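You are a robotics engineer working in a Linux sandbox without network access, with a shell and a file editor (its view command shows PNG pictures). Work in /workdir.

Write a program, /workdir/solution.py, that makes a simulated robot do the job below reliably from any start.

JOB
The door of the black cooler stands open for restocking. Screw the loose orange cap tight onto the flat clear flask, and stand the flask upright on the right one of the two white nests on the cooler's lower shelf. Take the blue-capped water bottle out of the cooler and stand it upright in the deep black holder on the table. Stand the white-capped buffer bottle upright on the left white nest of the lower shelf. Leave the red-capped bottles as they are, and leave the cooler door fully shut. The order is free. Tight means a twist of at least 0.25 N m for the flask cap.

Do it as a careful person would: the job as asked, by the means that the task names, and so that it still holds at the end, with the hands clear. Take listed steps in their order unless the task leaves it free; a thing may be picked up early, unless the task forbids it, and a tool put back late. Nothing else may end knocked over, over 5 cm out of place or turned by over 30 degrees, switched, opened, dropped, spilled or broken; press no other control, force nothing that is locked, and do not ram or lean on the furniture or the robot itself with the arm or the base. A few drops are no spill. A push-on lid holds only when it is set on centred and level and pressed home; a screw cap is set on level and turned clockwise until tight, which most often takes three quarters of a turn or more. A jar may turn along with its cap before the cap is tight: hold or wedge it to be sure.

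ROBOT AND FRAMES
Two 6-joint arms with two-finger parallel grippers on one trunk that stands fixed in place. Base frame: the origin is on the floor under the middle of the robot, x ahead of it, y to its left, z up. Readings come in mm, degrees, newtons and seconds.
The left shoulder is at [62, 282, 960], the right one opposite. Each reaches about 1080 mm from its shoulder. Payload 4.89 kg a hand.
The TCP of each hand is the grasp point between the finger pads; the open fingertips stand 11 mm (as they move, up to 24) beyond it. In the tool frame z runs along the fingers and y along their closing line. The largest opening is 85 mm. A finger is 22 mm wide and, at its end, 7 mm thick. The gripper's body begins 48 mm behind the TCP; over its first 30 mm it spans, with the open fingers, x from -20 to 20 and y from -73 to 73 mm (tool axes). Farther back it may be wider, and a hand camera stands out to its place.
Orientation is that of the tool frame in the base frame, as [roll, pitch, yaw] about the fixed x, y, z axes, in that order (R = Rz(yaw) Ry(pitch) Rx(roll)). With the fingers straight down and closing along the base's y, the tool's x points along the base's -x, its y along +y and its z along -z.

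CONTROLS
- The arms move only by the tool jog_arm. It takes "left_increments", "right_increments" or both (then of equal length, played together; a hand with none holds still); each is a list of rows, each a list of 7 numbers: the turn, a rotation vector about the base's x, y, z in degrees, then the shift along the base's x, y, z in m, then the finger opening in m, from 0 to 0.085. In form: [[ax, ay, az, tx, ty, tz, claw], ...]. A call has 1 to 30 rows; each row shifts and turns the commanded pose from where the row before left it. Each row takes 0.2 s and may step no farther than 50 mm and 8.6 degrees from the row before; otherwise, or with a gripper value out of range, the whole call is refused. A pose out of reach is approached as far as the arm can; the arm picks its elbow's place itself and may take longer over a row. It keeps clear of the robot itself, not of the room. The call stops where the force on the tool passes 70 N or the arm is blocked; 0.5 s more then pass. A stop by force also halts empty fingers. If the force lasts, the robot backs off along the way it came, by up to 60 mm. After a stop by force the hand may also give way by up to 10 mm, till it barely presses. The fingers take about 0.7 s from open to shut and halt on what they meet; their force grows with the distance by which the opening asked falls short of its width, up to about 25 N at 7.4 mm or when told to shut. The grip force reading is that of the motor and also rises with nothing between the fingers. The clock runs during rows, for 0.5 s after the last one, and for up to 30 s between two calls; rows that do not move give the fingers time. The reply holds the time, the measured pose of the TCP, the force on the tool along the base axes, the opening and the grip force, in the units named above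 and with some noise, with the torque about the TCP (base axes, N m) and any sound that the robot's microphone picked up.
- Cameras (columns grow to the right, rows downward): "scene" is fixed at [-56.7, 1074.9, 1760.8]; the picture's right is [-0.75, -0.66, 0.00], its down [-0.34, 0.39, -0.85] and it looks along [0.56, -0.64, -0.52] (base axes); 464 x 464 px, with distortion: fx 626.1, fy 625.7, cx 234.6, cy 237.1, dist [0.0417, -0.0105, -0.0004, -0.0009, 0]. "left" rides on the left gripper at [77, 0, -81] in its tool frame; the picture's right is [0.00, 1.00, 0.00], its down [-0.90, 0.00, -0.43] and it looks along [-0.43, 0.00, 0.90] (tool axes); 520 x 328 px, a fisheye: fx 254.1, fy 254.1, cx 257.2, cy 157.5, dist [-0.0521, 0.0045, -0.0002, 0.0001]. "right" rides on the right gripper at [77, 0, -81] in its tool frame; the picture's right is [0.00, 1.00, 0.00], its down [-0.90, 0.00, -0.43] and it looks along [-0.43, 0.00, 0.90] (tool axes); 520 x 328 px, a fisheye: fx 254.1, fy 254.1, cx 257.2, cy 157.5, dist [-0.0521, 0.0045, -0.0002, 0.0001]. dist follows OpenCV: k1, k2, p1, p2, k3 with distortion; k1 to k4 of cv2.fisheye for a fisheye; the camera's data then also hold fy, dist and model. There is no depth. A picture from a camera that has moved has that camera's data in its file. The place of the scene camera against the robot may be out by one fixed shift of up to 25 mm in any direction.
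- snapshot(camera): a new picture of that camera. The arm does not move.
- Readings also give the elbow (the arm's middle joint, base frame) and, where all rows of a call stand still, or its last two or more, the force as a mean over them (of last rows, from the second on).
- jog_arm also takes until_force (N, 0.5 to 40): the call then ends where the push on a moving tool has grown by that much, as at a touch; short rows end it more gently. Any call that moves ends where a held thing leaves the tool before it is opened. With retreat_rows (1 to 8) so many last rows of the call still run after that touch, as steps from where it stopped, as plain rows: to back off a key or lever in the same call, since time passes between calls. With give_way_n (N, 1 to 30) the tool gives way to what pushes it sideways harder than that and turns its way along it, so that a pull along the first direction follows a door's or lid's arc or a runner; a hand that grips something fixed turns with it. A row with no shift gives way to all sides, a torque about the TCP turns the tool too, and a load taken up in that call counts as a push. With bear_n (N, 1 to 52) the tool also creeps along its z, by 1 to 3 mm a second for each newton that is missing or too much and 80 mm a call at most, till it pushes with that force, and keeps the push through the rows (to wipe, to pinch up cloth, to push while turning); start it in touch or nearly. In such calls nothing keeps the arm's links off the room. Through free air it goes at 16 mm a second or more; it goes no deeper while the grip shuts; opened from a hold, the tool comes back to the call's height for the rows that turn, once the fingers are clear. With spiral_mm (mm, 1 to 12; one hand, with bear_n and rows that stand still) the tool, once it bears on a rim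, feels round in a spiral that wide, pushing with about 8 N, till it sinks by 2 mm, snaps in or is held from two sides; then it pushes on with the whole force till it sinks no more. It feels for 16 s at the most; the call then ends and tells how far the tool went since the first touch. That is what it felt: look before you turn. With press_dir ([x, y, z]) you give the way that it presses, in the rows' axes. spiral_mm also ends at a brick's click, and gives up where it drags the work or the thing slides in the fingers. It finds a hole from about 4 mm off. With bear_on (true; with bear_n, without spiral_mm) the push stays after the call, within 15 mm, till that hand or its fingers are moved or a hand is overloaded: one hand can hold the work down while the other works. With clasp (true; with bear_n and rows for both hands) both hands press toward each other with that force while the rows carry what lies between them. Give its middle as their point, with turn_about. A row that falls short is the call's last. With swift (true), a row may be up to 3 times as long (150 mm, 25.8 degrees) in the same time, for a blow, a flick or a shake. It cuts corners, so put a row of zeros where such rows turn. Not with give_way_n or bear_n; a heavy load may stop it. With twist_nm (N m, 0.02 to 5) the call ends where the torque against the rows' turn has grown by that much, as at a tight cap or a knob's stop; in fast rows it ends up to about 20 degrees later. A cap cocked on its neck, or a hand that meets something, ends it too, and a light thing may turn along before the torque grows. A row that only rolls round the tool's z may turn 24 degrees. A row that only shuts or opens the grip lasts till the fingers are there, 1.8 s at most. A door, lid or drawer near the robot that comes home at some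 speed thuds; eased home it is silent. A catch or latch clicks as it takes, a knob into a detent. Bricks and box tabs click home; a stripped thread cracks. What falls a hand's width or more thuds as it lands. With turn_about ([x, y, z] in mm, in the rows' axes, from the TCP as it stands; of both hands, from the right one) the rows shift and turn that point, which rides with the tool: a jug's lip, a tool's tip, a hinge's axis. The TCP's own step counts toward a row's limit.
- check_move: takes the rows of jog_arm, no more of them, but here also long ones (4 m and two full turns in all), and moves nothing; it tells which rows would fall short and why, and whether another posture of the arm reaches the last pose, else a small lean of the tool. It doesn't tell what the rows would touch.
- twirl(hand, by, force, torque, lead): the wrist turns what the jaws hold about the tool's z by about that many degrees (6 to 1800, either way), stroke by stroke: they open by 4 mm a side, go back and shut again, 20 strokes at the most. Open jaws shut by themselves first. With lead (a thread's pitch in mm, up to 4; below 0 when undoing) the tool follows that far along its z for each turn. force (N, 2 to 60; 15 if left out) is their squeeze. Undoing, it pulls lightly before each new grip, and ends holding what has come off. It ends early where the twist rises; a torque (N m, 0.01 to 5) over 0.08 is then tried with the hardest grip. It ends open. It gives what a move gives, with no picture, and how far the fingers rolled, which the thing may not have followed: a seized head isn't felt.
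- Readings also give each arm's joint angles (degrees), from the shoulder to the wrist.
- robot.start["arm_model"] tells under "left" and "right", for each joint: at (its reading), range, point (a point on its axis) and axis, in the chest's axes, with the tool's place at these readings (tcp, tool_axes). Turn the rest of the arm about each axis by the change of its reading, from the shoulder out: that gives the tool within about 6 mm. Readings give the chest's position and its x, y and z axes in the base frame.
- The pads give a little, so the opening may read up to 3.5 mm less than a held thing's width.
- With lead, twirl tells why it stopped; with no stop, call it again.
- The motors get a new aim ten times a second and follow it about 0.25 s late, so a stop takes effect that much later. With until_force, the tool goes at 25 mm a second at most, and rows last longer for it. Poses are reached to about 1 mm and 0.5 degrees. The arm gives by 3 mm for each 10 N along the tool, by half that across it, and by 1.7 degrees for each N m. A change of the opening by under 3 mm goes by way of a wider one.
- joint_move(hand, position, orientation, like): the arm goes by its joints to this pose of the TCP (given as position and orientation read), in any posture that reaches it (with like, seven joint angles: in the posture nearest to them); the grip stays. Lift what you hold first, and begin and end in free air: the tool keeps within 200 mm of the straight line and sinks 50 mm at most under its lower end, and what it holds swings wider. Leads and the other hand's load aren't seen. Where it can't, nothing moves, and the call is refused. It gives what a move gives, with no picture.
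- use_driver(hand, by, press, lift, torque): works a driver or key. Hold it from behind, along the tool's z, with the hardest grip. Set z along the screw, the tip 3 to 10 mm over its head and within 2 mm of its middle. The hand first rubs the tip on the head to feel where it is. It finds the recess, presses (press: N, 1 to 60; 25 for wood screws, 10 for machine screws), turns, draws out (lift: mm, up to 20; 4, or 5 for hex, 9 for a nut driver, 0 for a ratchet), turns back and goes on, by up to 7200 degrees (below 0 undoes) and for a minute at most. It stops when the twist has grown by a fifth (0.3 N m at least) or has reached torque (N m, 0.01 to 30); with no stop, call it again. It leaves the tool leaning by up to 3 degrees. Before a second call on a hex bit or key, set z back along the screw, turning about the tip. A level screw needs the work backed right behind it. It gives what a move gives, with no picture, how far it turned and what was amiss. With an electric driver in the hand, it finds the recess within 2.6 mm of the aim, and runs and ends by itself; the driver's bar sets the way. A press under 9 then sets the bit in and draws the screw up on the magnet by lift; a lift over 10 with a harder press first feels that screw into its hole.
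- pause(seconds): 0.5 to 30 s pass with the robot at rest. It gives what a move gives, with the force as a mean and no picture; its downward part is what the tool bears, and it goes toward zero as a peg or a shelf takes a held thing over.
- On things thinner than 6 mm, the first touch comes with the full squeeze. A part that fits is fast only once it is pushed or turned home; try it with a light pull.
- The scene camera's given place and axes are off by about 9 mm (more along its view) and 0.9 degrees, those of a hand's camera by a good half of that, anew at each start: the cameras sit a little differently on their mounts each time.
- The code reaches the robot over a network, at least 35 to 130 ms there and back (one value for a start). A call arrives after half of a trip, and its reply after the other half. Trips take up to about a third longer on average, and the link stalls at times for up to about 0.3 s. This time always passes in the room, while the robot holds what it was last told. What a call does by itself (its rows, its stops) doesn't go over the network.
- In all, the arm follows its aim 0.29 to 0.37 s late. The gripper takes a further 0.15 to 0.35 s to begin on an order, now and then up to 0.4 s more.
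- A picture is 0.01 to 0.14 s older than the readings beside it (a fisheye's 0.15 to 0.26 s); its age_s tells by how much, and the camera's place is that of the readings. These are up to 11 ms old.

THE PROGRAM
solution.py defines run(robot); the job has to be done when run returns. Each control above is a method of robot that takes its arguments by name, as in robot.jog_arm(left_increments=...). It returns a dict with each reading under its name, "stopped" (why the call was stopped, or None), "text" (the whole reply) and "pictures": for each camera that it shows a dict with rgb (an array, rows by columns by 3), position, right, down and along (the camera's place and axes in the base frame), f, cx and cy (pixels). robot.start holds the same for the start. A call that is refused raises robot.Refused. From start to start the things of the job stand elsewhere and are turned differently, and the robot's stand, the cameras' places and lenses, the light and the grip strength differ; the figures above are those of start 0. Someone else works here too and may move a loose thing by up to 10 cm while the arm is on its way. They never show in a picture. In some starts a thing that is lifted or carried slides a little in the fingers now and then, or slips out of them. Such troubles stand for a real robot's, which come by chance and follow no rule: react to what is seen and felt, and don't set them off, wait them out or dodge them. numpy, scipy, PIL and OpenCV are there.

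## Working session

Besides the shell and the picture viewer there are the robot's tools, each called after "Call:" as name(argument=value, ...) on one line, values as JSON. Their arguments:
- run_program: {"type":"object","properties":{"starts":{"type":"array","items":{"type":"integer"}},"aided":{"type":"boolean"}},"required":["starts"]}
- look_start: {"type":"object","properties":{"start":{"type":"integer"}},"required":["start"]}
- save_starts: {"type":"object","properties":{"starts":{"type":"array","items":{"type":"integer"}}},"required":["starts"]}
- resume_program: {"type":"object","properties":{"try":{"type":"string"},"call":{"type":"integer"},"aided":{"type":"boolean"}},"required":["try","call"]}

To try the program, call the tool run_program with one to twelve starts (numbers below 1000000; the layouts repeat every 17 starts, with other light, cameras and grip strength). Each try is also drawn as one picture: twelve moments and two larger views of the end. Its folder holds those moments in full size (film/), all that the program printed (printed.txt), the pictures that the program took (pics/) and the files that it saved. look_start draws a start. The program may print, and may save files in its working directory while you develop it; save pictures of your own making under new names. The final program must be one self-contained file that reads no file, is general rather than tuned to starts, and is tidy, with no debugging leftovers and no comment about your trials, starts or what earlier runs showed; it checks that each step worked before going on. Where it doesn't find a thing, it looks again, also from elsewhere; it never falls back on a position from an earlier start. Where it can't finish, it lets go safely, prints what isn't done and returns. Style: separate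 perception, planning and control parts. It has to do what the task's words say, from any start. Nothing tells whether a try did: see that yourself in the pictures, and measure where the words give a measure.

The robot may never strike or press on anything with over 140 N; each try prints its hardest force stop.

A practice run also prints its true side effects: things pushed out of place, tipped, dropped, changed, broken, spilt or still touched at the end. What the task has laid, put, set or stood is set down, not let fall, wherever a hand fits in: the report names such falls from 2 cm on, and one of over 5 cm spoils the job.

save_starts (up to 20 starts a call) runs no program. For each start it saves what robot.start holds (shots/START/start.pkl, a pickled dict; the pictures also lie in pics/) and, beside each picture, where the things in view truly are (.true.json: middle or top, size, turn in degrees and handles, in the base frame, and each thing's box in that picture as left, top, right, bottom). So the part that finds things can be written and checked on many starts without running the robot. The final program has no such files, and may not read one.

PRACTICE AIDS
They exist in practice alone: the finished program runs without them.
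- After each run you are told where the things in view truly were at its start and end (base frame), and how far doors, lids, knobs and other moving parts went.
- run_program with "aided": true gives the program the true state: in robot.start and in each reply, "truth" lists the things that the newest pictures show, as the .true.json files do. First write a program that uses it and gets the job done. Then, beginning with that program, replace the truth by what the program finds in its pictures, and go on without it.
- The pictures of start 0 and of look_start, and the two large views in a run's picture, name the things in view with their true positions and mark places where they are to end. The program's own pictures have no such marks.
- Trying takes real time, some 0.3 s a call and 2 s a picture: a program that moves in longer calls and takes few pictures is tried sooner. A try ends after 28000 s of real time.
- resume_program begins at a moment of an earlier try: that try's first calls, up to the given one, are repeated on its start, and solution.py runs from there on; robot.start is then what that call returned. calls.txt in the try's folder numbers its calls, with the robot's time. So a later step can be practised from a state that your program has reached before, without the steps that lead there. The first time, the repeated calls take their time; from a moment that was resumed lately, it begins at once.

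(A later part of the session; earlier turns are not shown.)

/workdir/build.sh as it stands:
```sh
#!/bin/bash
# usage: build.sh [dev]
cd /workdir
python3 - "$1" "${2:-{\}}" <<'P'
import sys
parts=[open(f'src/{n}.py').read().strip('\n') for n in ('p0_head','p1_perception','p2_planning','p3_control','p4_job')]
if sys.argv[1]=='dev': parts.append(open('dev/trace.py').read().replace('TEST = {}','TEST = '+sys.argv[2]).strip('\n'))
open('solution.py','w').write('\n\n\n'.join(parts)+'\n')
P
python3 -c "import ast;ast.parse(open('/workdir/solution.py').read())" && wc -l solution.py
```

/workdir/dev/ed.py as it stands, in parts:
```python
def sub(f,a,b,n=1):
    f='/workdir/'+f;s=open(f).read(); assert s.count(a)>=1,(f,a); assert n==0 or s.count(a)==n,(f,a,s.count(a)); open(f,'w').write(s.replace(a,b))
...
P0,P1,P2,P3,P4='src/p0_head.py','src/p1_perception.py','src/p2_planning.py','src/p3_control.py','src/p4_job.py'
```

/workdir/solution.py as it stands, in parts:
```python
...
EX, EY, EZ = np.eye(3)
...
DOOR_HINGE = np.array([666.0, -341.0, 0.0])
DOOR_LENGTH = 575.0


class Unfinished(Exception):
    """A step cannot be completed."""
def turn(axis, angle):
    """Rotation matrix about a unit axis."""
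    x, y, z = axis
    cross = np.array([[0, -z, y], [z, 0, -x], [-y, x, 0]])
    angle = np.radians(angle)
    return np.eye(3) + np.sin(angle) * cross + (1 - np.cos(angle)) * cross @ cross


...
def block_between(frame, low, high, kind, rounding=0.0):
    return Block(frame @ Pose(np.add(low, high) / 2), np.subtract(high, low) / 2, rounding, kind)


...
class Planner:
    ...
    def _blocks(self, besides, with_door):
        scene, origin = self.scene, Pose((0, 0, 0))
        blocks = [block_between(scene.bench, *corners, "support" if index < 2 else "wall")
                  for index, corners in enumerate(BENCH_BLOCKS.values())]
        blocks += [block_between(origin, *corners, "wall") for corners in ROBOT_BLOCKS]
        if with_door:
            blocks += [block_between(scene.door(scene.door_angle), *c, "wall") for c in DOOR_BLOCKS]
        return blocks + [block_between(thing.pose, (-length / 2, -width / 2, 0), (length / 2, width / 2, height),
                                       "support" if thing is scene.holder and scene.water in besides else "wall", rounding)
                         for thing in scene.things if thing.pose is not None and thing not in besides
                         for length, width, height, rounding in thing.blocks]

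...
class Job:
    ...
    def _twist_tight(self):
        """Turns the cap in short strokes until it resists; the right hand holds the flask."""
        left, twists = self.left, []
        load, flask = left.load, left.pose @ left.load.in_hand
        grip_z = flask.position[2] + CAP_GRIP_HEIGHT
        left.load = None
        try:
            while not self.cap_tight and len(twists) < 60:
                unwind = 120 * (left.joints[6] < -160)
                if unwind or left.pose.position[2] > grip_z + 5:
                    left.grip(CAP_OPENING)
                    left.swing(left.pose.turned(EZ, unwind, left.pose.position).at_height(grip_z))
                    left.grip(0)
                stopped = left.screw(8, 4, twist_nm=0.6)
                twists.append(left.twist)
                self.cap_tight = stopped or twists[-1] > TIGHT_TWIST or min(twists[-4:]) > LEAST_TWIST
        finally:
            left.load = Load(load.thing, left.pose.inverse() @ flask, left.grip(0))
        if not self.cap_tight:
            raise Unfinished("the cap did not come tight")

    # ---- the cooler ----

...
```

```bash
cd /workdir && sed -n 301,580p src/p2_planning.py
```

```text
        options = [Option(low, abs(wrap(low.yaw - 180)) / 60 + low.distance(self.scene.bench @ FREE_SPOT) / 40)
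                   for low in lows]

        def spot(low):
            return upright((low @ load.in_hand).position, low.yaw - 180)

        def arc(low):
            return [cap_pinch(spot(low), 0)] if load.thing.top is LOOSE_CAP else rocking_arc(spot(low))

        room = partial(self.clearance, opening=CAP_OPENING)
        low = self.choose("turn the cap over", options, lambda low: self._room_at(spot(low)),
                          lambda low: room(arc(low)[:1]), lambda low: room(self.reach_path(arc(low)[-1])),
                          lambda low: room([*self.lift_path(low)[::-1], *arc(low)]))
        return self.lift_path(low)[::-1]

    def cap_on_neck(self, yaw, lean, tilt=0.0, slide=0.0, rise=0.0):
        """A pose of the cap over the neck, dipped on its side toward the lean and slid that way."""
        neck = self.scene.flask.pose.position + FLASK_HEIGHT * EZ
        return Pose(neck + slide * lean + rise * EZ, turn(np.cross(EZ, lean), tilt) @ turn(EZ, yaw))

    def hooking(self, load):
        """The cap's yaw and the side to dip, with the fingers closing along the oval neck."""
        flask = self.scene.flask
        grip_yaw = (Pose((0, 0, 0), downward(0)) @ load.in_hand).yaw
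        options = [Option((flask.pose.yaw + quarter + grip_yaw, side * flask.pose.axes[:, 0]),
                          abs(wrap(flask.pose.yaw + quarter)) / 60) for quarter in (-90, 90) for side in (-1, 1)]

        def room(plan):
            caps = [self.cap_on_neck(*plan, rise=50), self.cap_on_neck(*plan, HOOK_TILT, 4, 12),
                    self.cap_on_neck(*plan, HOOK_TILT, 4, -6), self.cap_on_neck(*plan, rise=-12)]
            return self.clearance([cap @ load.in_hand.inverse() for cap in caps], opening=29, besides=[flask])

        return self.choose("set the cap on the flask", options, room)

    def turning_grasp(self, sweep):
        """A grasp of the cap on the flask with room for a clockwise turn."""
        flask = self.scene.flask
        position = flask.pose.position + CAP_GRIP_HEIGHT * EZ

        def room(grasp):
            path = [grasp.turned(EZ, -angle, position) for angle in np.linspace(0, sweep, 5)]
            rolls = [solve_arm("left", pose) for pose in (path[0], path[-1])]
            if any(roll is None for roll in rolls) or rolls[0][6] < rolls[1][6] - 1:
                return BARRED
            return self.clearance(path, opening=CAP_OPENING, besides=[flask])

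        options = [Option(Pose(position, downward(yaw)), abs(wrap(yaw - 30)) / 60) for yaw in range(-60, 181, 15)]
        return self.choose("take the flask by its cap", options, room)

    def neck_grasp(self):
        """A grasp across the open flask's neck; a tilt of the hand gives more reach."""
        flask = self.scene.flask
        options = [Option(Pose(flask.pose.position + NECK_GRIP_HEIGHT * EZ, downward(yaw) @ turn(EY, tilt))
                          @ Pose(-14 * EZ), abs(wrap(yaw)) / 60 + abs(tilt) / 4 + 8 * (quarter % 2))
                   for quarter, yaw in enumerate(flask.pose.yaw + np.arange(0, 360, 90)) for tilt in PINCH_TILTS]
        return self.choose("take the flask by its neck", options, partial(self._pinch_room, flask))

    def skimming_path(self, grasp, start):
        """The hand's way that takes the open flask, just above the table, to a spot with room for the capping."""
        flask = self.scene.flask
        shifts = [distance * turn(EZ, azimuth)[:, 0] for distance in range(30, 211, 30) for azimuth in range(0, 360, 20)]
        options = [Option(shift, np.linalg.norm(shift) / 40
                          + start.shifted(shift).distance(self.scene.bench @ CAPPING_SPOT) / 15) for shift in shifts]

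        def path(shift):
            return [grasp.shifted(10 * EZ), grasp.shifted(shift + 10 * EZ)]

        def passage(shift):
            feet = [capsules((*pose.outward([(-21, 0, 10), (21, 0, 10)]), 21, 3))
                    for pose in straight_path([start, start.shifted(shift)], step=10.0)]
            rooms = [min(block_distance(block, foot).min() for block in self._blocks([], False)[1:]) for foot in feet]
            on_table = self.scene.bench.inward(start.position + shift)[0] > TABLE_EDGE + 70
            return AMPLE_CLEARANCE if on_table and min(rooms) >= min(rooms[0], FAIR_CLEARANCE) else BARRED

        def room_there(shift):
            with supposing(flask, start.shifted(shift)):
                return self.room_ahead(Planner.plan_capping)

        with supposing(flask, None):
            return path(self.choose("move the flask", options, passage,
                                    lambda shift: self.clearance(path(shift), opening=CAP_OPENING), room_there))

    def hanging_path(self, low, load):
        """From a pose with the flask on the table up to the hub; the hand keeps its yaw."""
        hub = Pose(LEFT_HUB.position, low.axes)
        options = []
        for rise in (200, 160, 120, 80, 50):
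            for side in (0, -70, 70):
                high = Pose(self.scene.bench.outward((660, 450 + side, 1170)), low.axes)
                options.append(Option([low, low.shifted(rise * EZ), high, hub], (200 - rise) / 30 + abs(side) / 35))
        return self.choose("lift the flask", options, partial(self.clearance, load=load))

    def meeting(self, load):
        """The left hand's pose with the flask's flats between the right hand's fingers."""
        poses = [upright(MEETING.position - 62 * EZ, heading(MEETING.axes[:, 2]) + half) @ load.in_hand.inverse()
                 for half in (0, 180)]
        return min(poses, key=lambda pose: abs(solve_arm("left", pose)[6] - 70))

    def parking(self, load):
        """The path that stands a hanging load on the table, if possible where a level hand can take it."""
        options = [Option(self.scene.bench @ upright((x, y, TABLE_Z), yaw + half),
                          np.hypot(x - 820, y - 440) / 25 + abs(yaw) / 10
                          + abs(wrap(yaw + half + load.in_hand.inverse().yaw - 180)) / 120)
                   for x in (740, 780, 820, 860) for y in range(340, 641, 50)
                   for yaw in (-15, 0, 15) for half in (0, 180)]

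        def room_from_side(spot):
            grasp = self._side_pose(self.scene.flask, spot, wrap(spot.yaw, 180))
            return max(self.clearance(self.reach_path(grasp), flipped=True) + FAIR_CLEARANCE, LEAST_CLEARANCE)

        def path(spot):
            return self.hanging_path(spot @ load.in_hand.inverse(), load)[::-1]

        return path(self.choose(f"set the {load.thing.name} down", options, self._room_at, room_from_side,
                                lambda spot: self.clearance(path(spot), load=load)))

    def plan_capping(self):
        """Works out all steps from taking the cap to lifting the flask by it."""
        cap, flask = self.scene.cap, self.scene.flask
        grasp = self.cap_grasp()
        with supposing(flask, None):
            if not is_ready(cap, grasp) and is_ready(cap, self.cap_grasp()):
                raise NoWay("the flask stands too near the cap")
        first, level = held_load(cap, grasp), held_load(cap, cap_pinch(cap.pose, 0))
        with supposing(cap, None):
            self.hooking(level)
            turning = self.turning_grasp(FIRST_TURN)
            turned = turning.turned(EZ, -FIRST_TURN, turning.position)
            self.hanging_path(turned, held_load(flask, turned))
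            if not is_ready(cap, grasp):
                self.rocking_place(first)

    def flask_should_move(self):
        """Whether the capping lacks room or reach that it would have with the flask elsewhere."""
        flask, room = self.scene.flask, self.room_ahead(Planner.plan_capping)
        if room < AMPLE_CLEARANCE:
            with suppress(NoWay):
                with supposing(flask, None):
                    self.cap_grasp()
                first, last = self.skimming_path(self.neck_grasp(), flask.pose)
                with supposing(flask, flask.pose.shifted(last.position - first.position)):
                    return self.room_ahead(Planner.plan_capping) > room
        return False

    # ---- work from the side ----

    def _side_grip(self, thing):
        return FLASK_GRIP if thing is self.scene.flask else BOTTLE_GRIP

    def _side_pose(self, thing, pose, azimuth, steeper=0):
        height, pitch = self._side_grip(thing)
        return Pose(pose.position + height * EZ - 4 * turn(EZ, azimuth)[:, 0], pointing(azimuth, pitch + steeper))

    def holds_well(self, load):
        """Whether a load sits well enough in the level hand to be carried on."""
        grip, (height, pitch) = load.in_hand.inverse(), self._side_grip(load.thing)
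        return grip.position[2] < height + 18 and abs(grip.pitch - pitch) < 14

    def righting(self, hand, load):
        """The hand's pose turned about its grip so that a swivelled load hangs upright."""
        righted = hand.turned(hand.axes[:, 1], hand.pitch - load.in_hand.inverse().pitch, hand.position)
        return righted if hand.pitch < righted.pitch - 6 and self.clearance([righted], True) > 0 else hand

    def outside(self, pose):
        """A pose drawn level out of the cooler, or raised above the table, to travel from."""
        if is_downward(pose):
            return pose.at_height(max(HOVER_Z, pose.position[2]))
        if pose.position[2] < NEST_Z + 40 or not self.scene.in_cooler(pose.outward((0, 0, 120))):
            return pose.at_height(TRAVEL_Z)
        depth = self.scene.bench.inward(pose.position)[0] - 615
        return pose.shifted(-max(depth, 0) * unit(pose.axes[:, 2] * (1, 1, 0)))

    def reach_path(self, grasp):
        """The open hand's way from outside to a grasp, with stops to look from."""
        distances = (np.clip((HOVER_Z - grasp.position[2]) / 2, 0, 70),) if is_downward(grasp) else (105, 55)
        stops = [grasp.shifted(-distance * grasp.axes[:, 2]) for distance in distances]
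        return [self.outside(stops[0]), *stops, grasp]

    def lift_path(self, grasp):
        """The loaded hand's way from a grasp: grasp, just above, outside."""
        above = grasp.shifted((30 if self.scene.in_cooler(grasp.position) else 60) * EZ)
        return [grasp, above, self.outside(above)]

    def route(self, start, end, load):
        """The level hand's way to an outside pose: straight if that is clear, else round the cooler's corner."""
        corner = self.scene.bench @ Pose((590, 320, TRAVEL_Z), pointing(0, end.pitch))
        straight, roundabout = [self.outside(start), end], [self.outside(start), corner, end]
        needed = np.clip(self.clearance(roundabout, flipped=True, load=load) - 3, 0, AMPLE_CLEARANCE)
        return straight if self.clearance(straight, flipped=True, load=load) > needed else roundabout

    def _visit_room(self, grasp, load):
        return min(self.clearance(self.reach_path(grasp), flipped=True, besides=[load.thing]),
                   self.clearance(self.lift_path(grasp), flipped=True, load=load))

    def side_grasp(self, thing):
        """A level grasp; the flask is taken by its flats, a little steeper if the holder is in the way."""
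        if thing is self.scene.flask:
            options = [Option(self._side_pose(thing, thing.pose, wrap(thing.pose.yaw, 180) + swing, steeper),
                              abs(swing) + 2.5 * steeper) for swing in range(-12, 13, 4) for steeper in (0, 4)]
        else:
            usual = -10 * self.scene.in_cooler(thing.pose.position)
            options = [Option(self._side_pose(thing, thing.pose, usual + swing), abs(swing) / 6)
                       for swing in range(-40, 56, 5)]
        return self.choose(f"pick up the {thing.name}", options,
                           lambda grasp: self._visit_room(grasp, held_load(thing, grasp)))

    def placing(self, load, seat):
        """The path that stands a load on a seat; one that has swivelled may keep a slight lean."""
        grip = load.in_hand.inverse()
        usual = -12 * self.scene.in_cooler(seat.position) - heading(grip.axes[:, 2])
        swivel = round(np.clip(grip.pitch - self._side_grip(load.thing)[1], -7, 7))
        options = [Option(upright(seat.position, usual + swing) @ grip.turned(grip.axes[:, 1], lean, np.zeros(3)),
                          abs(swing) / 6 + 2 * abs(lean))
                   for swing in range(-24, 37, 3) for lean in {0, swivel}]
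        low = self.choose(f"set the {load.thing.name} down", options, lambda pose: self._visit_room(pose, load))
        return self.lift_path(low)[::-1]

    def _free_spots(self):
        spots = [Option(self.scene.bench @ Pose((x, y, TABLE_Z)), np.hypot(x - 760, y - 460) / 30)
                 for x in range(680, 890, 40) for y in range(320, 661, 40)]
        return [option for option in spots if self._room_at(option.plan) > 10]

    def stopover(self, load):
        """The path that stands a badly held load on a free spot of the table."""
        spot = self.choose(f"stand the {load.thing.name} on the table", self._free_spots(), self._room_at,
                           lambda spot: self._visit_room(self.placing(load, spot)[-1], load))
        return self.placing(load, spot)

    def _direct_carries(self, things):
        return [Carry(thing, None, [other for other in things if other is not thing]) for thing in things]

    def plan_carrying(self, carry):
        """Works out a carry and, in some order, those that are left after it."""
        load = held_load(carry.thing, self.side_grasp(carry.thing))
        low = self.placing(load, carry.spot or self.scene.seat(carry.thing))[-1]
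        with supposing(carry.thing, low @ load.in_hand):
            for following in self._direct_carries(carry.left_over):
                with suppress(NoWay):
                    return self.plan_carrying(following)
        if carry.left_over:
            raise NoWay(f"the {carry.thing.name} would be in the way")

    def _best_carry(self, options):
        return self.choose("carry the things to their seats", options, partial(self.room_ahead, Planner.plan_carrying))

    def direct_carry(self, things):
        """The carry to begin with, so that all things can go straight to their seats."""
        return self._best_carry([Option(carry, 0) for carry in self._direct_carries(things)])

    def freeing_carry(self, things):
        """A carry that moves a thing out of the way; failing that, any that can be done."""
        options = [Option(Carry(thing, spot, things + [thing] * (thing not in things)), penalty)
                   for spot, penalty in self._free_spots() for thing in self.scene.goods]
        return self._best_carry(options + [Option(Carry(thing, None, []), 2 * AMPLE_CLEARANCE) for thing in things])

    def holder_lookouts(self, hand, load):
        """Poses from which the holder shows beside the held bottle, best first."""
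        holder = self.scene.holder.pose.position
        poses = [Pose(holder + turn(EZ, azimuth) @ (-ahead, aside, 150), pointing(azimuth, hand.pitch))
                 for aside in (-240, -200, 220) for ahead in (150, 190) for azimuth in (-10, 0, -20)]
        return [pose for pose in poses if self.clearance(
            self.route(hand, pose.at_height(TRAVEL_Z), load) + [pose], flipped=True, load=load) > 10]

    # ---- the door ----

    def door_push(self, radius, steer, angle):
        """The right hand's pose with its shut fingertips on the outside of the door."""
        axes = self.scene.bench.axes @ pointing(10 + steer * angle, 20, 180)
        return Pose(self.scene.door(angle).outward((radius, 2, 1270)) - 24 * axes[:, 2], axes)

    def door_arc(self, start):
        """The pushing hand's pose as a function of the door's angle."""
        options = [Option(partial(self.door_push, radius, steer), (548 - radius) / 4 + (0.3 - steer) * 50)
                   for radius in (548, 525, 500, 450) for steer in (0.3, 0.22, 0.15, 0.07, 0.0)]
        return self.choose("push the door shut", options, lambda push: self.clearance(
            [push(angle) for angle in np.linspace(start + 2, 2, 15)], opening=0, hand="right"))
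```

```bash
cd /workdir && awk 'length>120 {print FILENAME": "FNR": "length": "$0}' src/*.py; python3 - <<'P'
import ast,re,collections
src=open('solution.py').read()
tree=ast.parse(src)
names=collections.Counter()
for n in ast.walk(tree):
    if isinstance(n,ast.Name) and isinstance(n.ctx,ast.Load): names[n.id]+=1
    if isinstance(n,ast.Attribute) and isinstance(n.ctx,ast.Load): names[n.attr]+=1
defs=[]
for n in ast.walk(tree):
    if isinstance(n,(ast.FunctionDef,ast.ClassDef)): defs.append(n.name)
    if isinstance(n,ast.Name) and isinstance(n.ctx,ast.Store): defs.append(n.id)
    if isinstance(n,ast.Attribute) and isinstance(n.ctx,ast.Store): defs.append(n.attr)
    if isinstance(n,ast.alias): defs.append((n.asname or n.name))
    if isinstance(n,ast.arg): defs.append(n.arg)
print(sorted({d for d in defs if names[d]==0}))
# per-function unused locals / args
for f in ast.walk(tree):
    if isinstance(f,ast.FunctionDef):
        st={n.id for n in ast.walk(f) if isinstance(n,ast.Name) and isinstance(n.ctx,ast.Store)}|{a.arg for a in f.args.args}
        ld={n.id for n in ast.walk(f) if isinstance(n,ast.Name) and isinstance(n.ctx,ast.Load)}
        un=st-ld-{'_','self'}
        if un: print(f.name,un)
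P
grep -n '#' solution.py | grep -v '====\|----'
```

```text
src/p2_planning.py: 218: 123:                                        "support" if thing is scene.holder and scene.water in besides else "wall", rounding)
src/p2_planning.py: 361: 121:         shifts = [distance * turn(EZ, azimuth)[:, 0] for distance in range(30, 211, 30) for azimuth in range(0, 360, 20)]
['DOOR_LENGTH', '_', '__init__', '__matmul__']
17:# Geometry
26:NECK_WIDTHS = (11.0, 24.4)  # the neck is oval
28:BALANCE_HEIGHT = 60.0  # the flask and the bottles swivel about a point this high
30:# The bench frame rides with the furniture; it equals the base frame when the robot
31:# stands at its nominal place.
131:# Perception
134:# Picture channels. An outline is expected to be higher inside than outside in its channel.
137:EDGE_BLEED = 0.3  # pixels by which blur widens an outline
165:# A shape is a tuple of convex parts, origin under its middle; earlier parts hide later ones.
691:# Planning
694:# The arms are mirror images. Joints are listed as read; the third reading is always 0, and the
695:# elbow's range ends where the arm would fold onto itself.
702:# Fixed obstacles as (low corner, high corner); things rest on the first two.
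719:HOVER_Z = 1030.0  # a downward hand clears everything on the table
720:TRAVEL_Z = 1165.0  # a level hand and its load clear everything on the table
722:FLASK_GRIP, BOTTLE_GRIP = (73.0, 9.0), (98.0, 5.0)  # height and pitch of the level hand
728:# The hands meet behind the mast, where the cooler's door is not in the way.
738:# The left wrist flips over between its downward and its level work.
743:# Where the left camera looks from; all but the first are in the bench frame.
757:Carry = namedtuple("Carry", "thing spot left_over")  # without a spot, the thing goes to its seat
1269:# Control
1273:BRISK_STEP, GENTLE_STEP = 49.0, 12.0  # mm for each row
1408:# The job
1412:TIGHT_TWIST, LEAST_TWIST = 0.36, 0.29  # N m: aimed at, and accepted when the fingers slip
1588:        lowest = -4 if left.flipped else -20  # how a load hangs is less well known from above
```

```bash
cd /workdir && cat dev/ed.py; ls runs | tail -8; cat runs/044_start102/printed.txt; ls runs/044_start102
```

```text
def sub(f,a,b,n=1):
    f='/workdir/'+f;s=open(f).read(); assert s.count(a)>=1,(f,a); assert n==0 or s.count(a)==n,(f,a,s.count(a)); open(f,'w').write(s.replace(a,b))
def between(f,a,b,new):
    f='/workdir/'+f;s=open(f).read(); i=s.index(a); j=s.index(b,i) if b else len(s); open(f,'w').write(s[:i]+new+s[j:])
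P0,P1,P2,P3,P4='src/p0_head.py','src/p1_perception.py','src/p2_planning.py','src/p3_control.py','src/p4_job.py'
043_start3
043_start8
044_start100
044_start101
044_start102
044_start103
044_start104
044_start105
The job is done.
calls 173 t 396.1 cpu 15
calls.txt
film
film.png
log.txt
pics
printed.txt
solution.py
views.pkl
```

```bash
cd /workdir && cp -r src src_044 && cd dev && python3 - <<'P'
from ed import *
sub(P0,"DOOR_LENGTH = 575.0\n","")
sub(P2,'''        return blocks + [block_between(thing.pose, (-length / 2, -width / 2, 0), (length / 2, width / 2, height),
                                       "support" if thing is scene.holder and scene.water in besides else "wall", rounding)
''','''        bearer = scene.holder if scene.water in besides else None
        return blocks + [block_between(thing.pose, (-length / 2, -width / 2, 0), (length / 2, width / 2, height),
                                       "support" if thing is bearer else "wall", rounding)
''')
sub(P2,'''        shifts = [distance * turn(EZ, azimuth)[:, 0] for distance in range(30, 211, 30) for azimuth in range(0, 360, 20)]
''','''        shifts = [distance * turn(EZ, azimuth)[:, 0]
                  for distance in range(30, 211, 30) for azimuth in range(0, 360, 20)]
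''')
sub(P4,'''            raise Unfinished("the cap did not come tight")
''','''            raise Unfinished("the cap did not come tight")
        print(f"The cap is tight: it resists with {twists[-1]:.2f} N m.")
''')
P
cd .. && grep -rn DOOR_LENGTH dev/*.py | head; ./build.sh && awk 'length>120' solution.py | wc -l && tail -20 solution.py && python3 -c "import solution"
```

```text
1876 solution.py
0
                self.door_shut = True
                break
        right.move(push(5), push(5).shifted(-100 * scene.bench.axes[:, 0]), step=20)
        if not self.door_shut:
            raise Unfinished("the door did not stay shut")


def run(robot):
    job = Job(robot)
    try:
        job.survey()
        job.cap_flask()
        job.restock()
        job.shut_door()
    except Unfinished as problem:
        with suppress(Unfinished):
            job.clear_hand()
        print(f"Stopped: {problem}. Not done: {', '.join(job.undone())}.")
    else:
        print("The job is done.")
```

Call:
run_program(starts=[106,107,108,109,110,111,112,113,114,115,116])

```text
start 106: the program ran to its end; ended at 699 s after 477 calls; force stops 0; side effects: none; picture: runs/045_start106/film.png
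truly, at the start (base frame, mm): culture flask middle [909.0, 485.0, 878.0], turned 3.0 degrees; lower right cooler nest top [850.0, -85.0, 1015.0], turned -90.0 degrees; sterile water bottle middle [850.0, 50.0, 1103.0], turned -90.0 degrees; deep plate holder seat top [740.0, 386.0, 806.0], turned -90.0 degrees; buffer bottle middle [826.0, 648.0, 888.0], turned -179.0 degrees; cooler door middle [458.0, -156.0, 1289.0], turned to 65.0 degrees (shut 0.0, open 120.0)
truly, at the end (base frame, mm): culture flask middle [846.0, -84.0, 1093.0], turned 168.0 degrees; lower right cooler nest top [850.0, -85.0, 1015.0], turned -90.0 degrees; sterile water bottle middle [807.0, 53.0, 1105.0], turned -112.0 degrees; deep plate holder seat top [740.0, 386.0, 806.0], turned -90.0 degrees; buffer bottle middle [826.0, 648.0, 888.0], turned -179.0 degrees; cooler door middle [458.0, -156.0, 1289.0], turned to 65.0 degrees (shut 0.0, open 120.0); bottle cap middle [811.0, 60.0, 1186.0], turned -112.0 degrees; flask cap middle [846.0, -84.0, 1166.0], turned -172.0 degrees; medium bottle middle [950.0, 195.0, 1089.0], turned -86.0 degrees; bottle cap middle [950.0, 195.0, 1170.0], turned -86.0 degrees; medium bottle middle [950.0, 195.0, 1409.0], turned -95.0 degrees; deep plate holder middle [740.0, 386.0, 821.0], turned -90.0 degrees
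truly, parts that move: cooler door turns from 0 (shut) to 120 (open) degrees: 65 at the start, 65 to 65 on the way, 65 at the end
The cap is tight: it resists with 0.44 N m.
Mishap: the water bottle could not be taken hold of.
Mishap: the water bottle slipped in the fingers.
Mishap: the water bottle could not be taken hold of.
Mishap: the water bottle could not be taken hold of.
Mishap: the water bottle could not be taken hold of.
Mishap: the water bottle could not be taken hold of.
Mishap: the water bottle could not be taken hold of.
Mishap: the water bottle could not be taken hold of.
Mishap: the water bottle could not be taken hold of.
Mishap: the water bottle could not be taken hold of.
Stopped: the water bottle could not be taken hold of. Not done: the water bottle in the holder, the buffer bottle on the left nest, the cooler door shut.

start 107: the program ran to its end; ended at 424 s after 196 calls; force stops 0; side effects: none; picture: runs/045_start107/film.png
truly, at the start (base frame, mm): culture flask middle [884.0, 418.0, 878.0], turned 86.0 degrees; lower right cooler nest top [800.0, -135.0, 1015.0], turned -90.0 degrees; sterile water bottle middle [800.0, 0.0, 1103.0], turned -90.0 degrees; deep plate holder seat top [722.0, 420.0, 806.0], turned -90.0 degrees; buffer bottle middle [700.0, 654.0, 888.0], turned -48.0 degrees; lower left cooler nest top [800.0, 0.0, 1015.0], turned -90.0 degrees; cooler door middle [408.0, -206.0, 1289.0], turned to 65.0 degrees (shut 0.0, open 120.0)
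truly, at the end (base frame, mm): culture flask middle [802.0, -135.0, 1093.0], turned -12.0 degrees; lower right cooler nest top [800.0, -135.0, 1015.0], turned -90.0 degrees; sterile water bottle middle [720.0, 418.0, 894.0], turned -85.0 degrees; deep plate holder seat top [722.0, 420.0, 806.0], turned -90.0 degrees; buffer bottle middle [802.0, -2.0, 1103.0], turned -80.0 degrees; lower left cooler nest top [800.0, 0.0, 1015.0], turned -90.0 degrees; cooler door middle [679.0, -50.0, 1289.0], turned to -0.0 degrees (shut 0.0, open 120.0); bottle cap middle [720.0, 418.0, 975.0], turned -85.0 degrees; bottle cap middle [802.0, -2.0, 1184.0], turned -80.0 degrees; deep plate holder middle [722.0, 420.0, 821.0], turned -90.0 degrees; bottle cap middle [900.0, 145.0, 1170.0], turned -86.0 degrees; medium bottle middle [900.0, 145.0, 1409.0], turned -95.0 degrees
truly, parts that move: cooler door turns from 0 (shut) to 120 (open) degrees: 65 at the start, 0 to 65 on the way, -0 at the end
The cap is tight: it resists with 0.41 N m.
The job is done.

start 108: the program ran to its end; ended at 770 s after 300 calls; force stops 0; side effects: none; picture: runs/045_start108/film.png
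truly, at the start (base frame, mm): culture flask middle [865.0, 456.0, 878.0], turned -152.0 degrees; lower right cooler nest top [800.0, -85.0, 1015.0], turned -90.0 degrees; sterile water bottle middle [802.0, 32.0, 1103.0], turned -10.0 degrees; deep plate holder seat top [690.0, 413.0, 806.0], turned -90.0 degrees; buffer bottle middle [646.0, 661.0, 888.0], turned -40.0 degrees; lower left cooler nest top [800.0, 50.0, 1015.0], turned -90.0 degrees; cooler door middle [408.0, -156.0, 1289.0], turned to 65.0 degrees (shut 0.0, open 120.0); bottle cap middle [646.0, 661.0, 969.0], turned -40.0 degrees
truly, at the end (base frame, mm): culture flask middle [799.0, -83.0, 1093.0], turned 171.0 degrees; lower right cooler nest top [800.0, -85.0, 1015.0], turned -90.0 degrees; sterile water bottle middle [689.0, 415.0, 894.0], turned 11.0 degrees; deep plate holder seat top [690.0, 413.0, 806.0], turned -90.0 degrees; buffer bottle middle [650.0, 662.0, 888.0], turned -49.0 degrees; lower left cooler nest top [800.0, 50.0, 1015.0], turned -90.0 degrees; cooler door middle [408.0, -156.0, 1289.0], turned to 65.0 degrees (shut 0.0, open 120.0); bottle cap middle [650.0, 662.0, 969.0], turned -49.0 degrees; bottle cap middle [689.0, 415.0, 975.0], turned 11.0 degrees; deep plate holder middle [690.0, 413.0, 821.0], turned -90.0 degrees
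truly, parts that move: cooler door turns from 0 (shut) to 120 (open) degrees: 65 at the start, 65 to 65 on the way, 65 at the end
The cap is tight: it resists with 0.42 N m.
Mishap: the buffer bottle slipped in the fingers.
Mishap: there is no clear way to carry the things to their seats.
Mishap: there is no clear way to carry the things to their seats.
Mishap: there is no clear way to carry the things to their seats.
Mishap: there is no clear way to carry the things to their seats.
Mishap: there is no clear way to carry the things to their seats.
Mishap: there is no clear way to carry the things to their seats.
Mishap: there is no clear way to carry the things to their seats.
Mishap: there is no clear way to carry the things to their seats.
Mishap: there is no clear way to carry the things to their seats.
Stopped: there is no clear way to carry the things to their seats. Not done: the buffer bottle on the left nest, the cooler door shut.

start 109: the program ran to its end; ended at 420 s after 187 calls; force stops 0; side effects: none; picture: runs/045_start109/film.png
truly, at the start (base frame, mm): culture flask middle [789.0, 469.0, 878.0], turned 74.0 degrees; lower right cooler nest top [750.0, -85.0, 1015.0], turned -90.0 degrees; sterile water bottle middle [750.0, 50.0, 1103.0], turned -90.0 degrees; deep plate holder seat top [640.0, 433.0, 806.0], turned -90.0 degrees; buffer bottle middle [748.0, 719.0, 888.0], turned -101.0 degrees; lower left cooler nest top [750.0, 50.0, 1015.0], turned -90.0 degrees; cooler door middle [358.0, -156.0, 1289.0], turned to 65.0 degrees (shut 0.0, open 120.0)
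truly, at the end (base frame, mm): culture flask middle [751.0, -84.0, 1093.0], turned -12.0 degrees; lower right cooler nest top [750.0, -85.0, 1015.0], turned -90.0 degrees; sterile water bottle middle [641.0, 433.0, 894.0], turned -95.0 degrees; deep plate holder seat top [640.0, 433.0, 806.0], turned -90.0 degrees; buffer bottle middle [751.0, 51.0, 1103.0], turned -152.0 degrees; lower left cooler nest top [750.0, 50.0, 1015.0], turned -90.0 degrees; cooler door middle [629.0, 0.0, 1289.0], turned to -0.0 degrees (shut 0.0, open 120.0); bottle cap middle [641.0, 433.0, 975.0], turned -95.0 degrees; bottle cap middle [751.0, 51.0, 1184.0], turned -152.0 degrees; deep plate holder middle [640.0, 433.0, 821.0], turned -90.0 degrees; bottle cap middle [850.0, 195.0, 1170.0], turned -86.0 degrees; medium bottle middle [850.0, 195.0, 1409.0], turned -95.0 degrees; flask cap middle [751.0, -84.0, 1166.0], turned -19.0 degrees; medium bottle middle [850.0, 195.0, 1089.0], turned -86.0 degrees
truly, parts that move: cooler door turns from 0 (shut) to 120 (open) degrees: 65 at the start, -0 to 65 on the way, -0 at the end
The cap is tight: it resists with 0.42 N m.
The job is done.

start 110: the program ran to its end; ended at 412 s after 175 calls; force stops 0; side effects: none; picture: runs/045_start110/film.png
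truly, at the start (base frame, mm): culture flask middle [819.0, 355.0, 878.0], turned 36.0 degrees; lower right cooler nest top [800.0, -135.0, 1015.0], turned -90.0 degrees; sterile water bottle middle [800.0, 0.0, 1103.0], turned -90.0 degrees; deep plate holder seat top [690.0, 386.0, 806.0], turned -90.0 degrees; buffer bottle middle [775.0, 564.0, 888.0], turned 17.0 degrees; lower left cooler nest top [800.0, 0.0, 1015.0], turned -90.0 degrees; cooler door middle [408.0, -206.0, 1289.0], turned to 65.0 degrees (shut 0.0, open 120.0)
truly, at the end (base frame, mm): culture flask middle [799.0, -135.0, 1093.0], turned -12.0 degrees; lower right cooler nest top [800.0, -135.0, 1015.0], turned -90.0 degrees; sterile water bottle middle [691.0, 383.0, 894.0], turned -85.0 degrees; deep plate holder seat top [690.0, 386.0, 806.0], turned -90.0 degrees; buffer bottle middle [801.0, 0.0, 1103.0], turned 9.0 degrees; lower left cooler nest top [800.0, 0.0, 1015.0], turned -90.0 degrees; cooler door middle [679.0, -50.0, 1289.0], turned to -0.0 degrees (shut 0.0, open 120.0); bottle cap middle [691.0, 383.0, 975.0], turned -85.0 degrees; bottle cap middle [801.0, 0.0, 1184.0], turned 9.0 degrees; deep plate holder middle [690.0, 386.0, 821.0], turned -90.0 degrees; bottle cap middle [900.0, 145.0, 1170.0], turned -86.0 degrees; medium bottle middle [900.0, 145.0, 1409.0], turned -95.0 degrees
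truly, parts that move: cooler door turns from 0 (shut) to 120 (open) degrees: 65 at the start, 0 to 65 on the way, -0 at the end
The cap is tight: it resists with 0.46 N m.
The job is done.

start 111: the program ran to its end; ended at 421 s after 187 calls; force stops 0; side effects: none; picture: runs/045_start111/film.png
truly, at the start (base frame, mm): culture flask middle [900.0, 346.0, 878.0], turned -90.0 degrees; lower right cooler nest top [850.0, -135.0, 1015.0], turned -90.0 degrees; sterile water bottle middle [866.0, -1.0, 1103.0], turned -23.0 degrees; deep plate holder seat top [740.0, 386.0, 806.0], turned -90.0 degrees; buffer bottle middle [769.0, 606.0, 888.0], turned 78.0 degrees; lower left cooler nest top [850.0, 0.0, 1015.0], turned -90.0 degrees; cooler door middle [458.0, -206.0, 1289.0], turned to 65.0 degrees (shut 0.0, open 120.0)
truly, at the end (base frame, mm): culture flask middle [846.0, -135.0, 1093.0], turned 168.0 degrees; lower right cooler nest top [850.0, -135.0, 1015.0], turned -90.0 degrees; sterile water bottle middle [742.0, 386.0, 894.0], turned -16.0 degrees; deep plate holder seat top [740.0, 386.0, 806.0], turned -90.0 degrees; buffer bottle middle [851.0, -2.0, 1103.0], turned 72.0 degrees; lower left cooler nest top [850.0, 0.0, 1015.0], turned -90.0 degrees; cooler door middle [729.0, -50.0, 1289.0], turned to -0.0 degrees (shut 0.0, open 120.0); bottle cap middle [742.0, 386.0, 975.0], turned -16.0 degrees; bottle cap middle [851.0, -2.0, 1184.0], turned 72.0 degrees; deep plate holder middle [740.0, 386.0, 821.0], turned -90.0 degrees; bottle cap middle [950.0, 145.0, 1170.0], turned -86.0 degrees; medium bottle middle [950.0, 145.0, 1409.0], turned -95.0 degrees
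truly, parts that move: cooler door turns from 0 (shut) to 120 (open) degrees: 65 at the start, 0 to 65 on the way, -0 at the end
The cap is tight: it resists with 0.43 N m.
The job is done.

start 112: the program ran to its end; ended at 533 s after 240 calls; force stops 0; side effects: none; picture: runs/045_start112/film.png
truly, at the start (base frame, mm): culture flask middle [871.0, 388.0, 878.0], turned 139.0 degrees; lower right cooler nest top [800.0, -135.0, 1015.0], turned -90.0 degrees; sterile water bottle middle [793.0, 18.0, 1103.0], turned 5.0 degrees; deep plate holder seat top [690.0, 366.0, 806.0], turned -90.0 degrees; buffer bottle middle [711.0, 650.0, 888.0], turned 145.0 degrees; lower left cooler nest top [800.0, 0.0, 1015.0], turned -90.0 degrees; cooler door middle [408.0, -206.0, 1289.0], turned to 65.0 degrees (shut 0.0, open 120.0)
truly, at the end (base frame, mm): culture flask middle [799.0, -135.0, 1093.0], turned -12.0 degrees; lower right cooler nest top [800.0, -135.0, 1015.0], turned -90.0 degrees; sterile water bottle middle [690.0, 363.0, 894.0], turned 9.0 degrees; deep plate holder seat top [690.0, 366.0, 806.0], turned -90.0 degrees; buffer bottle middle [800.0, 0.0, 1103.0], turned 132.0 degrees; cooler door middle [679.0, -50.0, 1289.0], turned to -0.0 degrees (shut 0.0, open 120.0); bottle cap middle [690.0, 363.0, 975.0], turned 9.0 degrees; bottle cap middle [800.0, 0.0, 1184.0], turned 132.0 degrees; deep plate holder middle [690.0, 366.0, 821.0], turned -90.0 degrees; bottle cap middle [900.0, 145.0, 1170.0], turned -86.0 degrees; medium bottle middle [900.0, 145.0, 1409.0], turned -95.0 degrees
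truly, parts that move: cooler door turns from 0 (shut) to 120 (open) degrees: 65 at the start, 0 to 65 on the way, -0 at the end
The cap is tight: it resists with 0.46 N m.
Mishap: the flask slipped in the fingers.
Mishap: the buffer bottle slipped in the fingers.
The job is done.

start 113: the program ran to its end; ended at 411 s after 183 calls; force stops 0; side effects: none; picture: runs/045_start113/film.png
truly, at the start (base frame, mm): culture flask middle [818.0, 361.0, 878.0], turned -9.0 degrees; lower right cooler nest top [800.0, -135.0, 1015.0], turned -90.0 degrees; sterile water bottle middle [777.0, -11.0, 1103.0], turned -90.0 degrees; deep plate holder seat top [690.0, 448.0, 806.0], turned -90.0 degrees; buffer bottle middle [777.0, 617.0, 888.0], turned -92.0 degrees; lower left cooler nest top [800.0, 0.0, 1015.0], turned -90.0 degrees; cooler door middle [408.0, -206.0, 1289.0], turned to 65.0 degrees (shut 0.0, open 120.0)
truly, at the end (base frame, mm): culture flask middle [799.0, -134.0, 1093.0], turned 171.0 degrees; lower right cooler nest top [800.0, -135.0, 1015.0], turned -90.0 degrees; sterile water bottle middle [687.0, 448.0, 894.0], turned -80.0 degrees; deep plate holder seat top [690.0, 448.0, 806.0], turned -90.0 degrees; buffer bottle middle [799.0, 1.0, 1103.0], turned -118.0 degrees; lower left cooler nest top [800.0, 0.0, 1015.0], turned -90.0 degrees; cooler door middle [679.0, -50.0, 1289.0], turned to -0.0 degrees (shut 0.0, open 120.0); bottle cap middle [687.0, 448.0, 975.0], turned -80.0 degrees; deep plate holder middle [690.0, 448.0, 821.0], turned -90.0 degrees; bottle cap middle [799.0, 1.0, 1184.0], turned -118.0 degrees; bottle cap middle [900.0, 145.0, 1170.0], turned -86.0 degrees; medium bottle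 middle [900.0, 145.0, 1409.0], turned -95.0 degrees
truly, parts that move: cooler door turns from 0 (shut) to 120 (open) degrees: 65 at the start, 0 to 65 on the way, -0 at the end
The cap is tight: it resists with 0.38 N m.
The job is done.

start 114: the program ran to its end; ended at 415 s after 188 calls; force stops 0; side effects: none; picture: runs/045_start114/film.png
truly, at the start (base frame, mm): culture flask middle [879.0, 402.0, 878.0], turned -96.0 degrees; lower right cooler nest top [800.0, -135.0, 1015.0], turned -90.0 degrees; sterile water bottle middle [800.0, 0.0, 1103.0], turned -90.0 degrees; deep plate holder seat top [690.0, 359.0, 806.0], turned -90.0 degrees; buffer bottle middle [781.0, 560.0, 888.0], turned 92.0 degrees; lower left cooler nest top [800.0, 0.0, 1015.0], turned -90.0 degrees; cooler door middle [408.0, -206.0, 1289.0], turned to 65.0 degrees (shut 0.0, open 120.0); bottle cap middle [781.0, 560.0, 969.0], turned 92.0 degrees
truly, at the end (base frame, mm): culture flask middle [802.0, -135.0, 1093.0], turned 168.0 degrees; lower right cooler nest top [800.0, -135.0, 1015.0], turned -90.0 degrees; sterile water bottle middle [689.0, 359.0, 894.0], turned -85.0 degrees; deep plate holder seat top [690.0, 359.0, 806.0], turned -90.0 degrees; buffer bottle middle [801.0, 0.0, 1103.0], turned 77.0 degrees; lower left cooler nest top [800.0, 0.0, 1015.0], turned -90.0 degrees; cooler door middle [679.0, -50.0, 1289.0], turned to -0.0 degrees (shut 0.0, open 120.0); bottle cap middle [689.0, 359.0, 975.0], turned -85.0 degrees; bottle cap middle [801.0, 0.0, 1184.0], turned 77.0 degrees; deep plate holder middle [690.0, 359.0, 821.0], turned -90.0 degrees; bottle cap middle [900.0, 145.0, 1170.0], turned -86.0 degrees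; medium bottle middle [900.0, 145.0, 1409.0], turned -95.0 degrees
truly, parts that move: cooler door turns from 0 (shut) to 120 (open) degrees: 65 at the start, 0 to 65 on the way, -0 at the end
The cap is tight: it resists with 0.46 N m.
The job is done.

start 115: the program ran to its end; ended at 439 s after 203 calls; force stops 0; side effects: none; picture: runs/045_start115/film.png
truly, at the start (base frame, mm): culture flask middle [868.0, 415.0, 878.0], turned 113.0 degrees; lower right cooler nest top [800.0, -135.0, 1015.0], turned -90.0 degrees; sterile water bottle middle [800.0, 0.0, 1103.0], turned -90.0 degrees; deep plate holder seat top [690.0, 444.0, 806.0], turned -90.0 degrees; buffer bottle middle [699.0, 571.0, 888.0], turned 63.0 degrees; lower left cooler nest top [800.0, 0.0, 1015.0], turned -90.0 degrees; cooler door middle [408.0, -206.0, 1289.0], turned to 65.0 degrees (shut 0.0, open 120.0)
truly, at the end (base frame, mm): culture flask middle [800.0, -136.0, 1093.0], turned -12.0 degrees; lower right cooler nest top [800.0, -135.0, 1015.0], turned -90.0 degrees; sterile water bottle middle [692.0, 445.0, 894.0], turned -85.0 degrees; deep plate holder seat top [690.0, 444.0, 806.0], turned -90.0 degrees; buffer bottle middle [800.0, 1.0, 1103.0], turned 56.0 degrees; lower left cooler nest top [800.0, 0.0, 1015.0], turned -90.0 degrees; cooler door middle [679.0, -50.0, 1289.0], turned to -0.0 degrees (shut 0.0, open 120.0); bottle cap middle [692.0, 445.0, 975.0], turned -85.0 degrees; bottle cap middle [800.0, 1.0, 1184.0], turned 56.0 degrees; deep plate holder middle [690.0, 444.0, 821.0], turned -90.0 degrees; bottle cap middle [900.0, 145.0, 1170.0], turned -86.0 degrees; medium bottle middle [900.0, 145.0, 1409.0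], turned -95.0 degrees
truly, parts that move: cooler door turns from 0 (shut) to 120 (open) degrees: 65 at the start, -0 to 65 on the way, -0 at the end
The cap is tight: it resists with 0.48 N m.
The job is done.

start 116: the program ran to its end; ended at 399 s after 173 calls; force stops 0; side effects: none; picture: runs/045_start116/film.png
truly, at the start (base frame, mm): culture flask middle [885.0, 344.0, 878.0], turned 71.0 degrees; lower right cooler nest top [800.0, -135.0, 1015.0], turned -90.0 degrees; sterile water bottle middle [784.0, -1.0, 1103.0], turned 83.0 degrees; deep plate holder seat top [690.0, 385.0, 806.0], turned -90.0 degrees; buffer bottle middle [720.0, 621.0, 888.0], turned -11.0 degrees; lower left cooler nest top [800.0, 0.0, 1015.0], turned -90.0 degrees; cooler door middle [408.0, -206.0, 1289.0], turned to 65.0 degrees (shut 0.0, open 120.0)
truly, at the end (base frame, mm): culture flask middle [799.0, -135.0, 1093.0], turned -12.0 degrees; lower right cooler nest top [800.0, -135.0, 1015.0], turned -90.0 degrees; sterile water bottle middle [693.0, 385.0, 894.0], turned 92.0 degrees; deep plate holder seat top [690.0, 385.0, 806.0], turned -90.0 degrees; buffer bottle middle [800.0, 0.0, 1103.0], turned -17.0 degrees; lower left cooler nest top [800.0, 0.0, 1015.0], turned -90.0 degrees; cooler door middle [679.0, -50.0, 1289.0], turned to -0.0 degrees (shut 0.0, open 120.0); bottle cap middle [693.0, 385.0, 975.0], turned 92.0 degrees; bottle cap middle [800.0, 0.0, 1184.0], turned -17.0 degrees; deep plate holder middle [690.0, 385.0, 821.0], turned -90.0 degrees; bottle cap middle [900.0, 145.0, 1170.0], turned -86.0 degrees; medium bottle middle [900.0, 145.0, 1409.0], turned -95.0 degrees
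truly, parts that move: cooler door turns from 0 (shut) to 120 (open) degrees: 65 at the start, 0 to 65 on the way, -0 at the end
The cap is tight: it resists with 0.45 N m.
The job is done.
```

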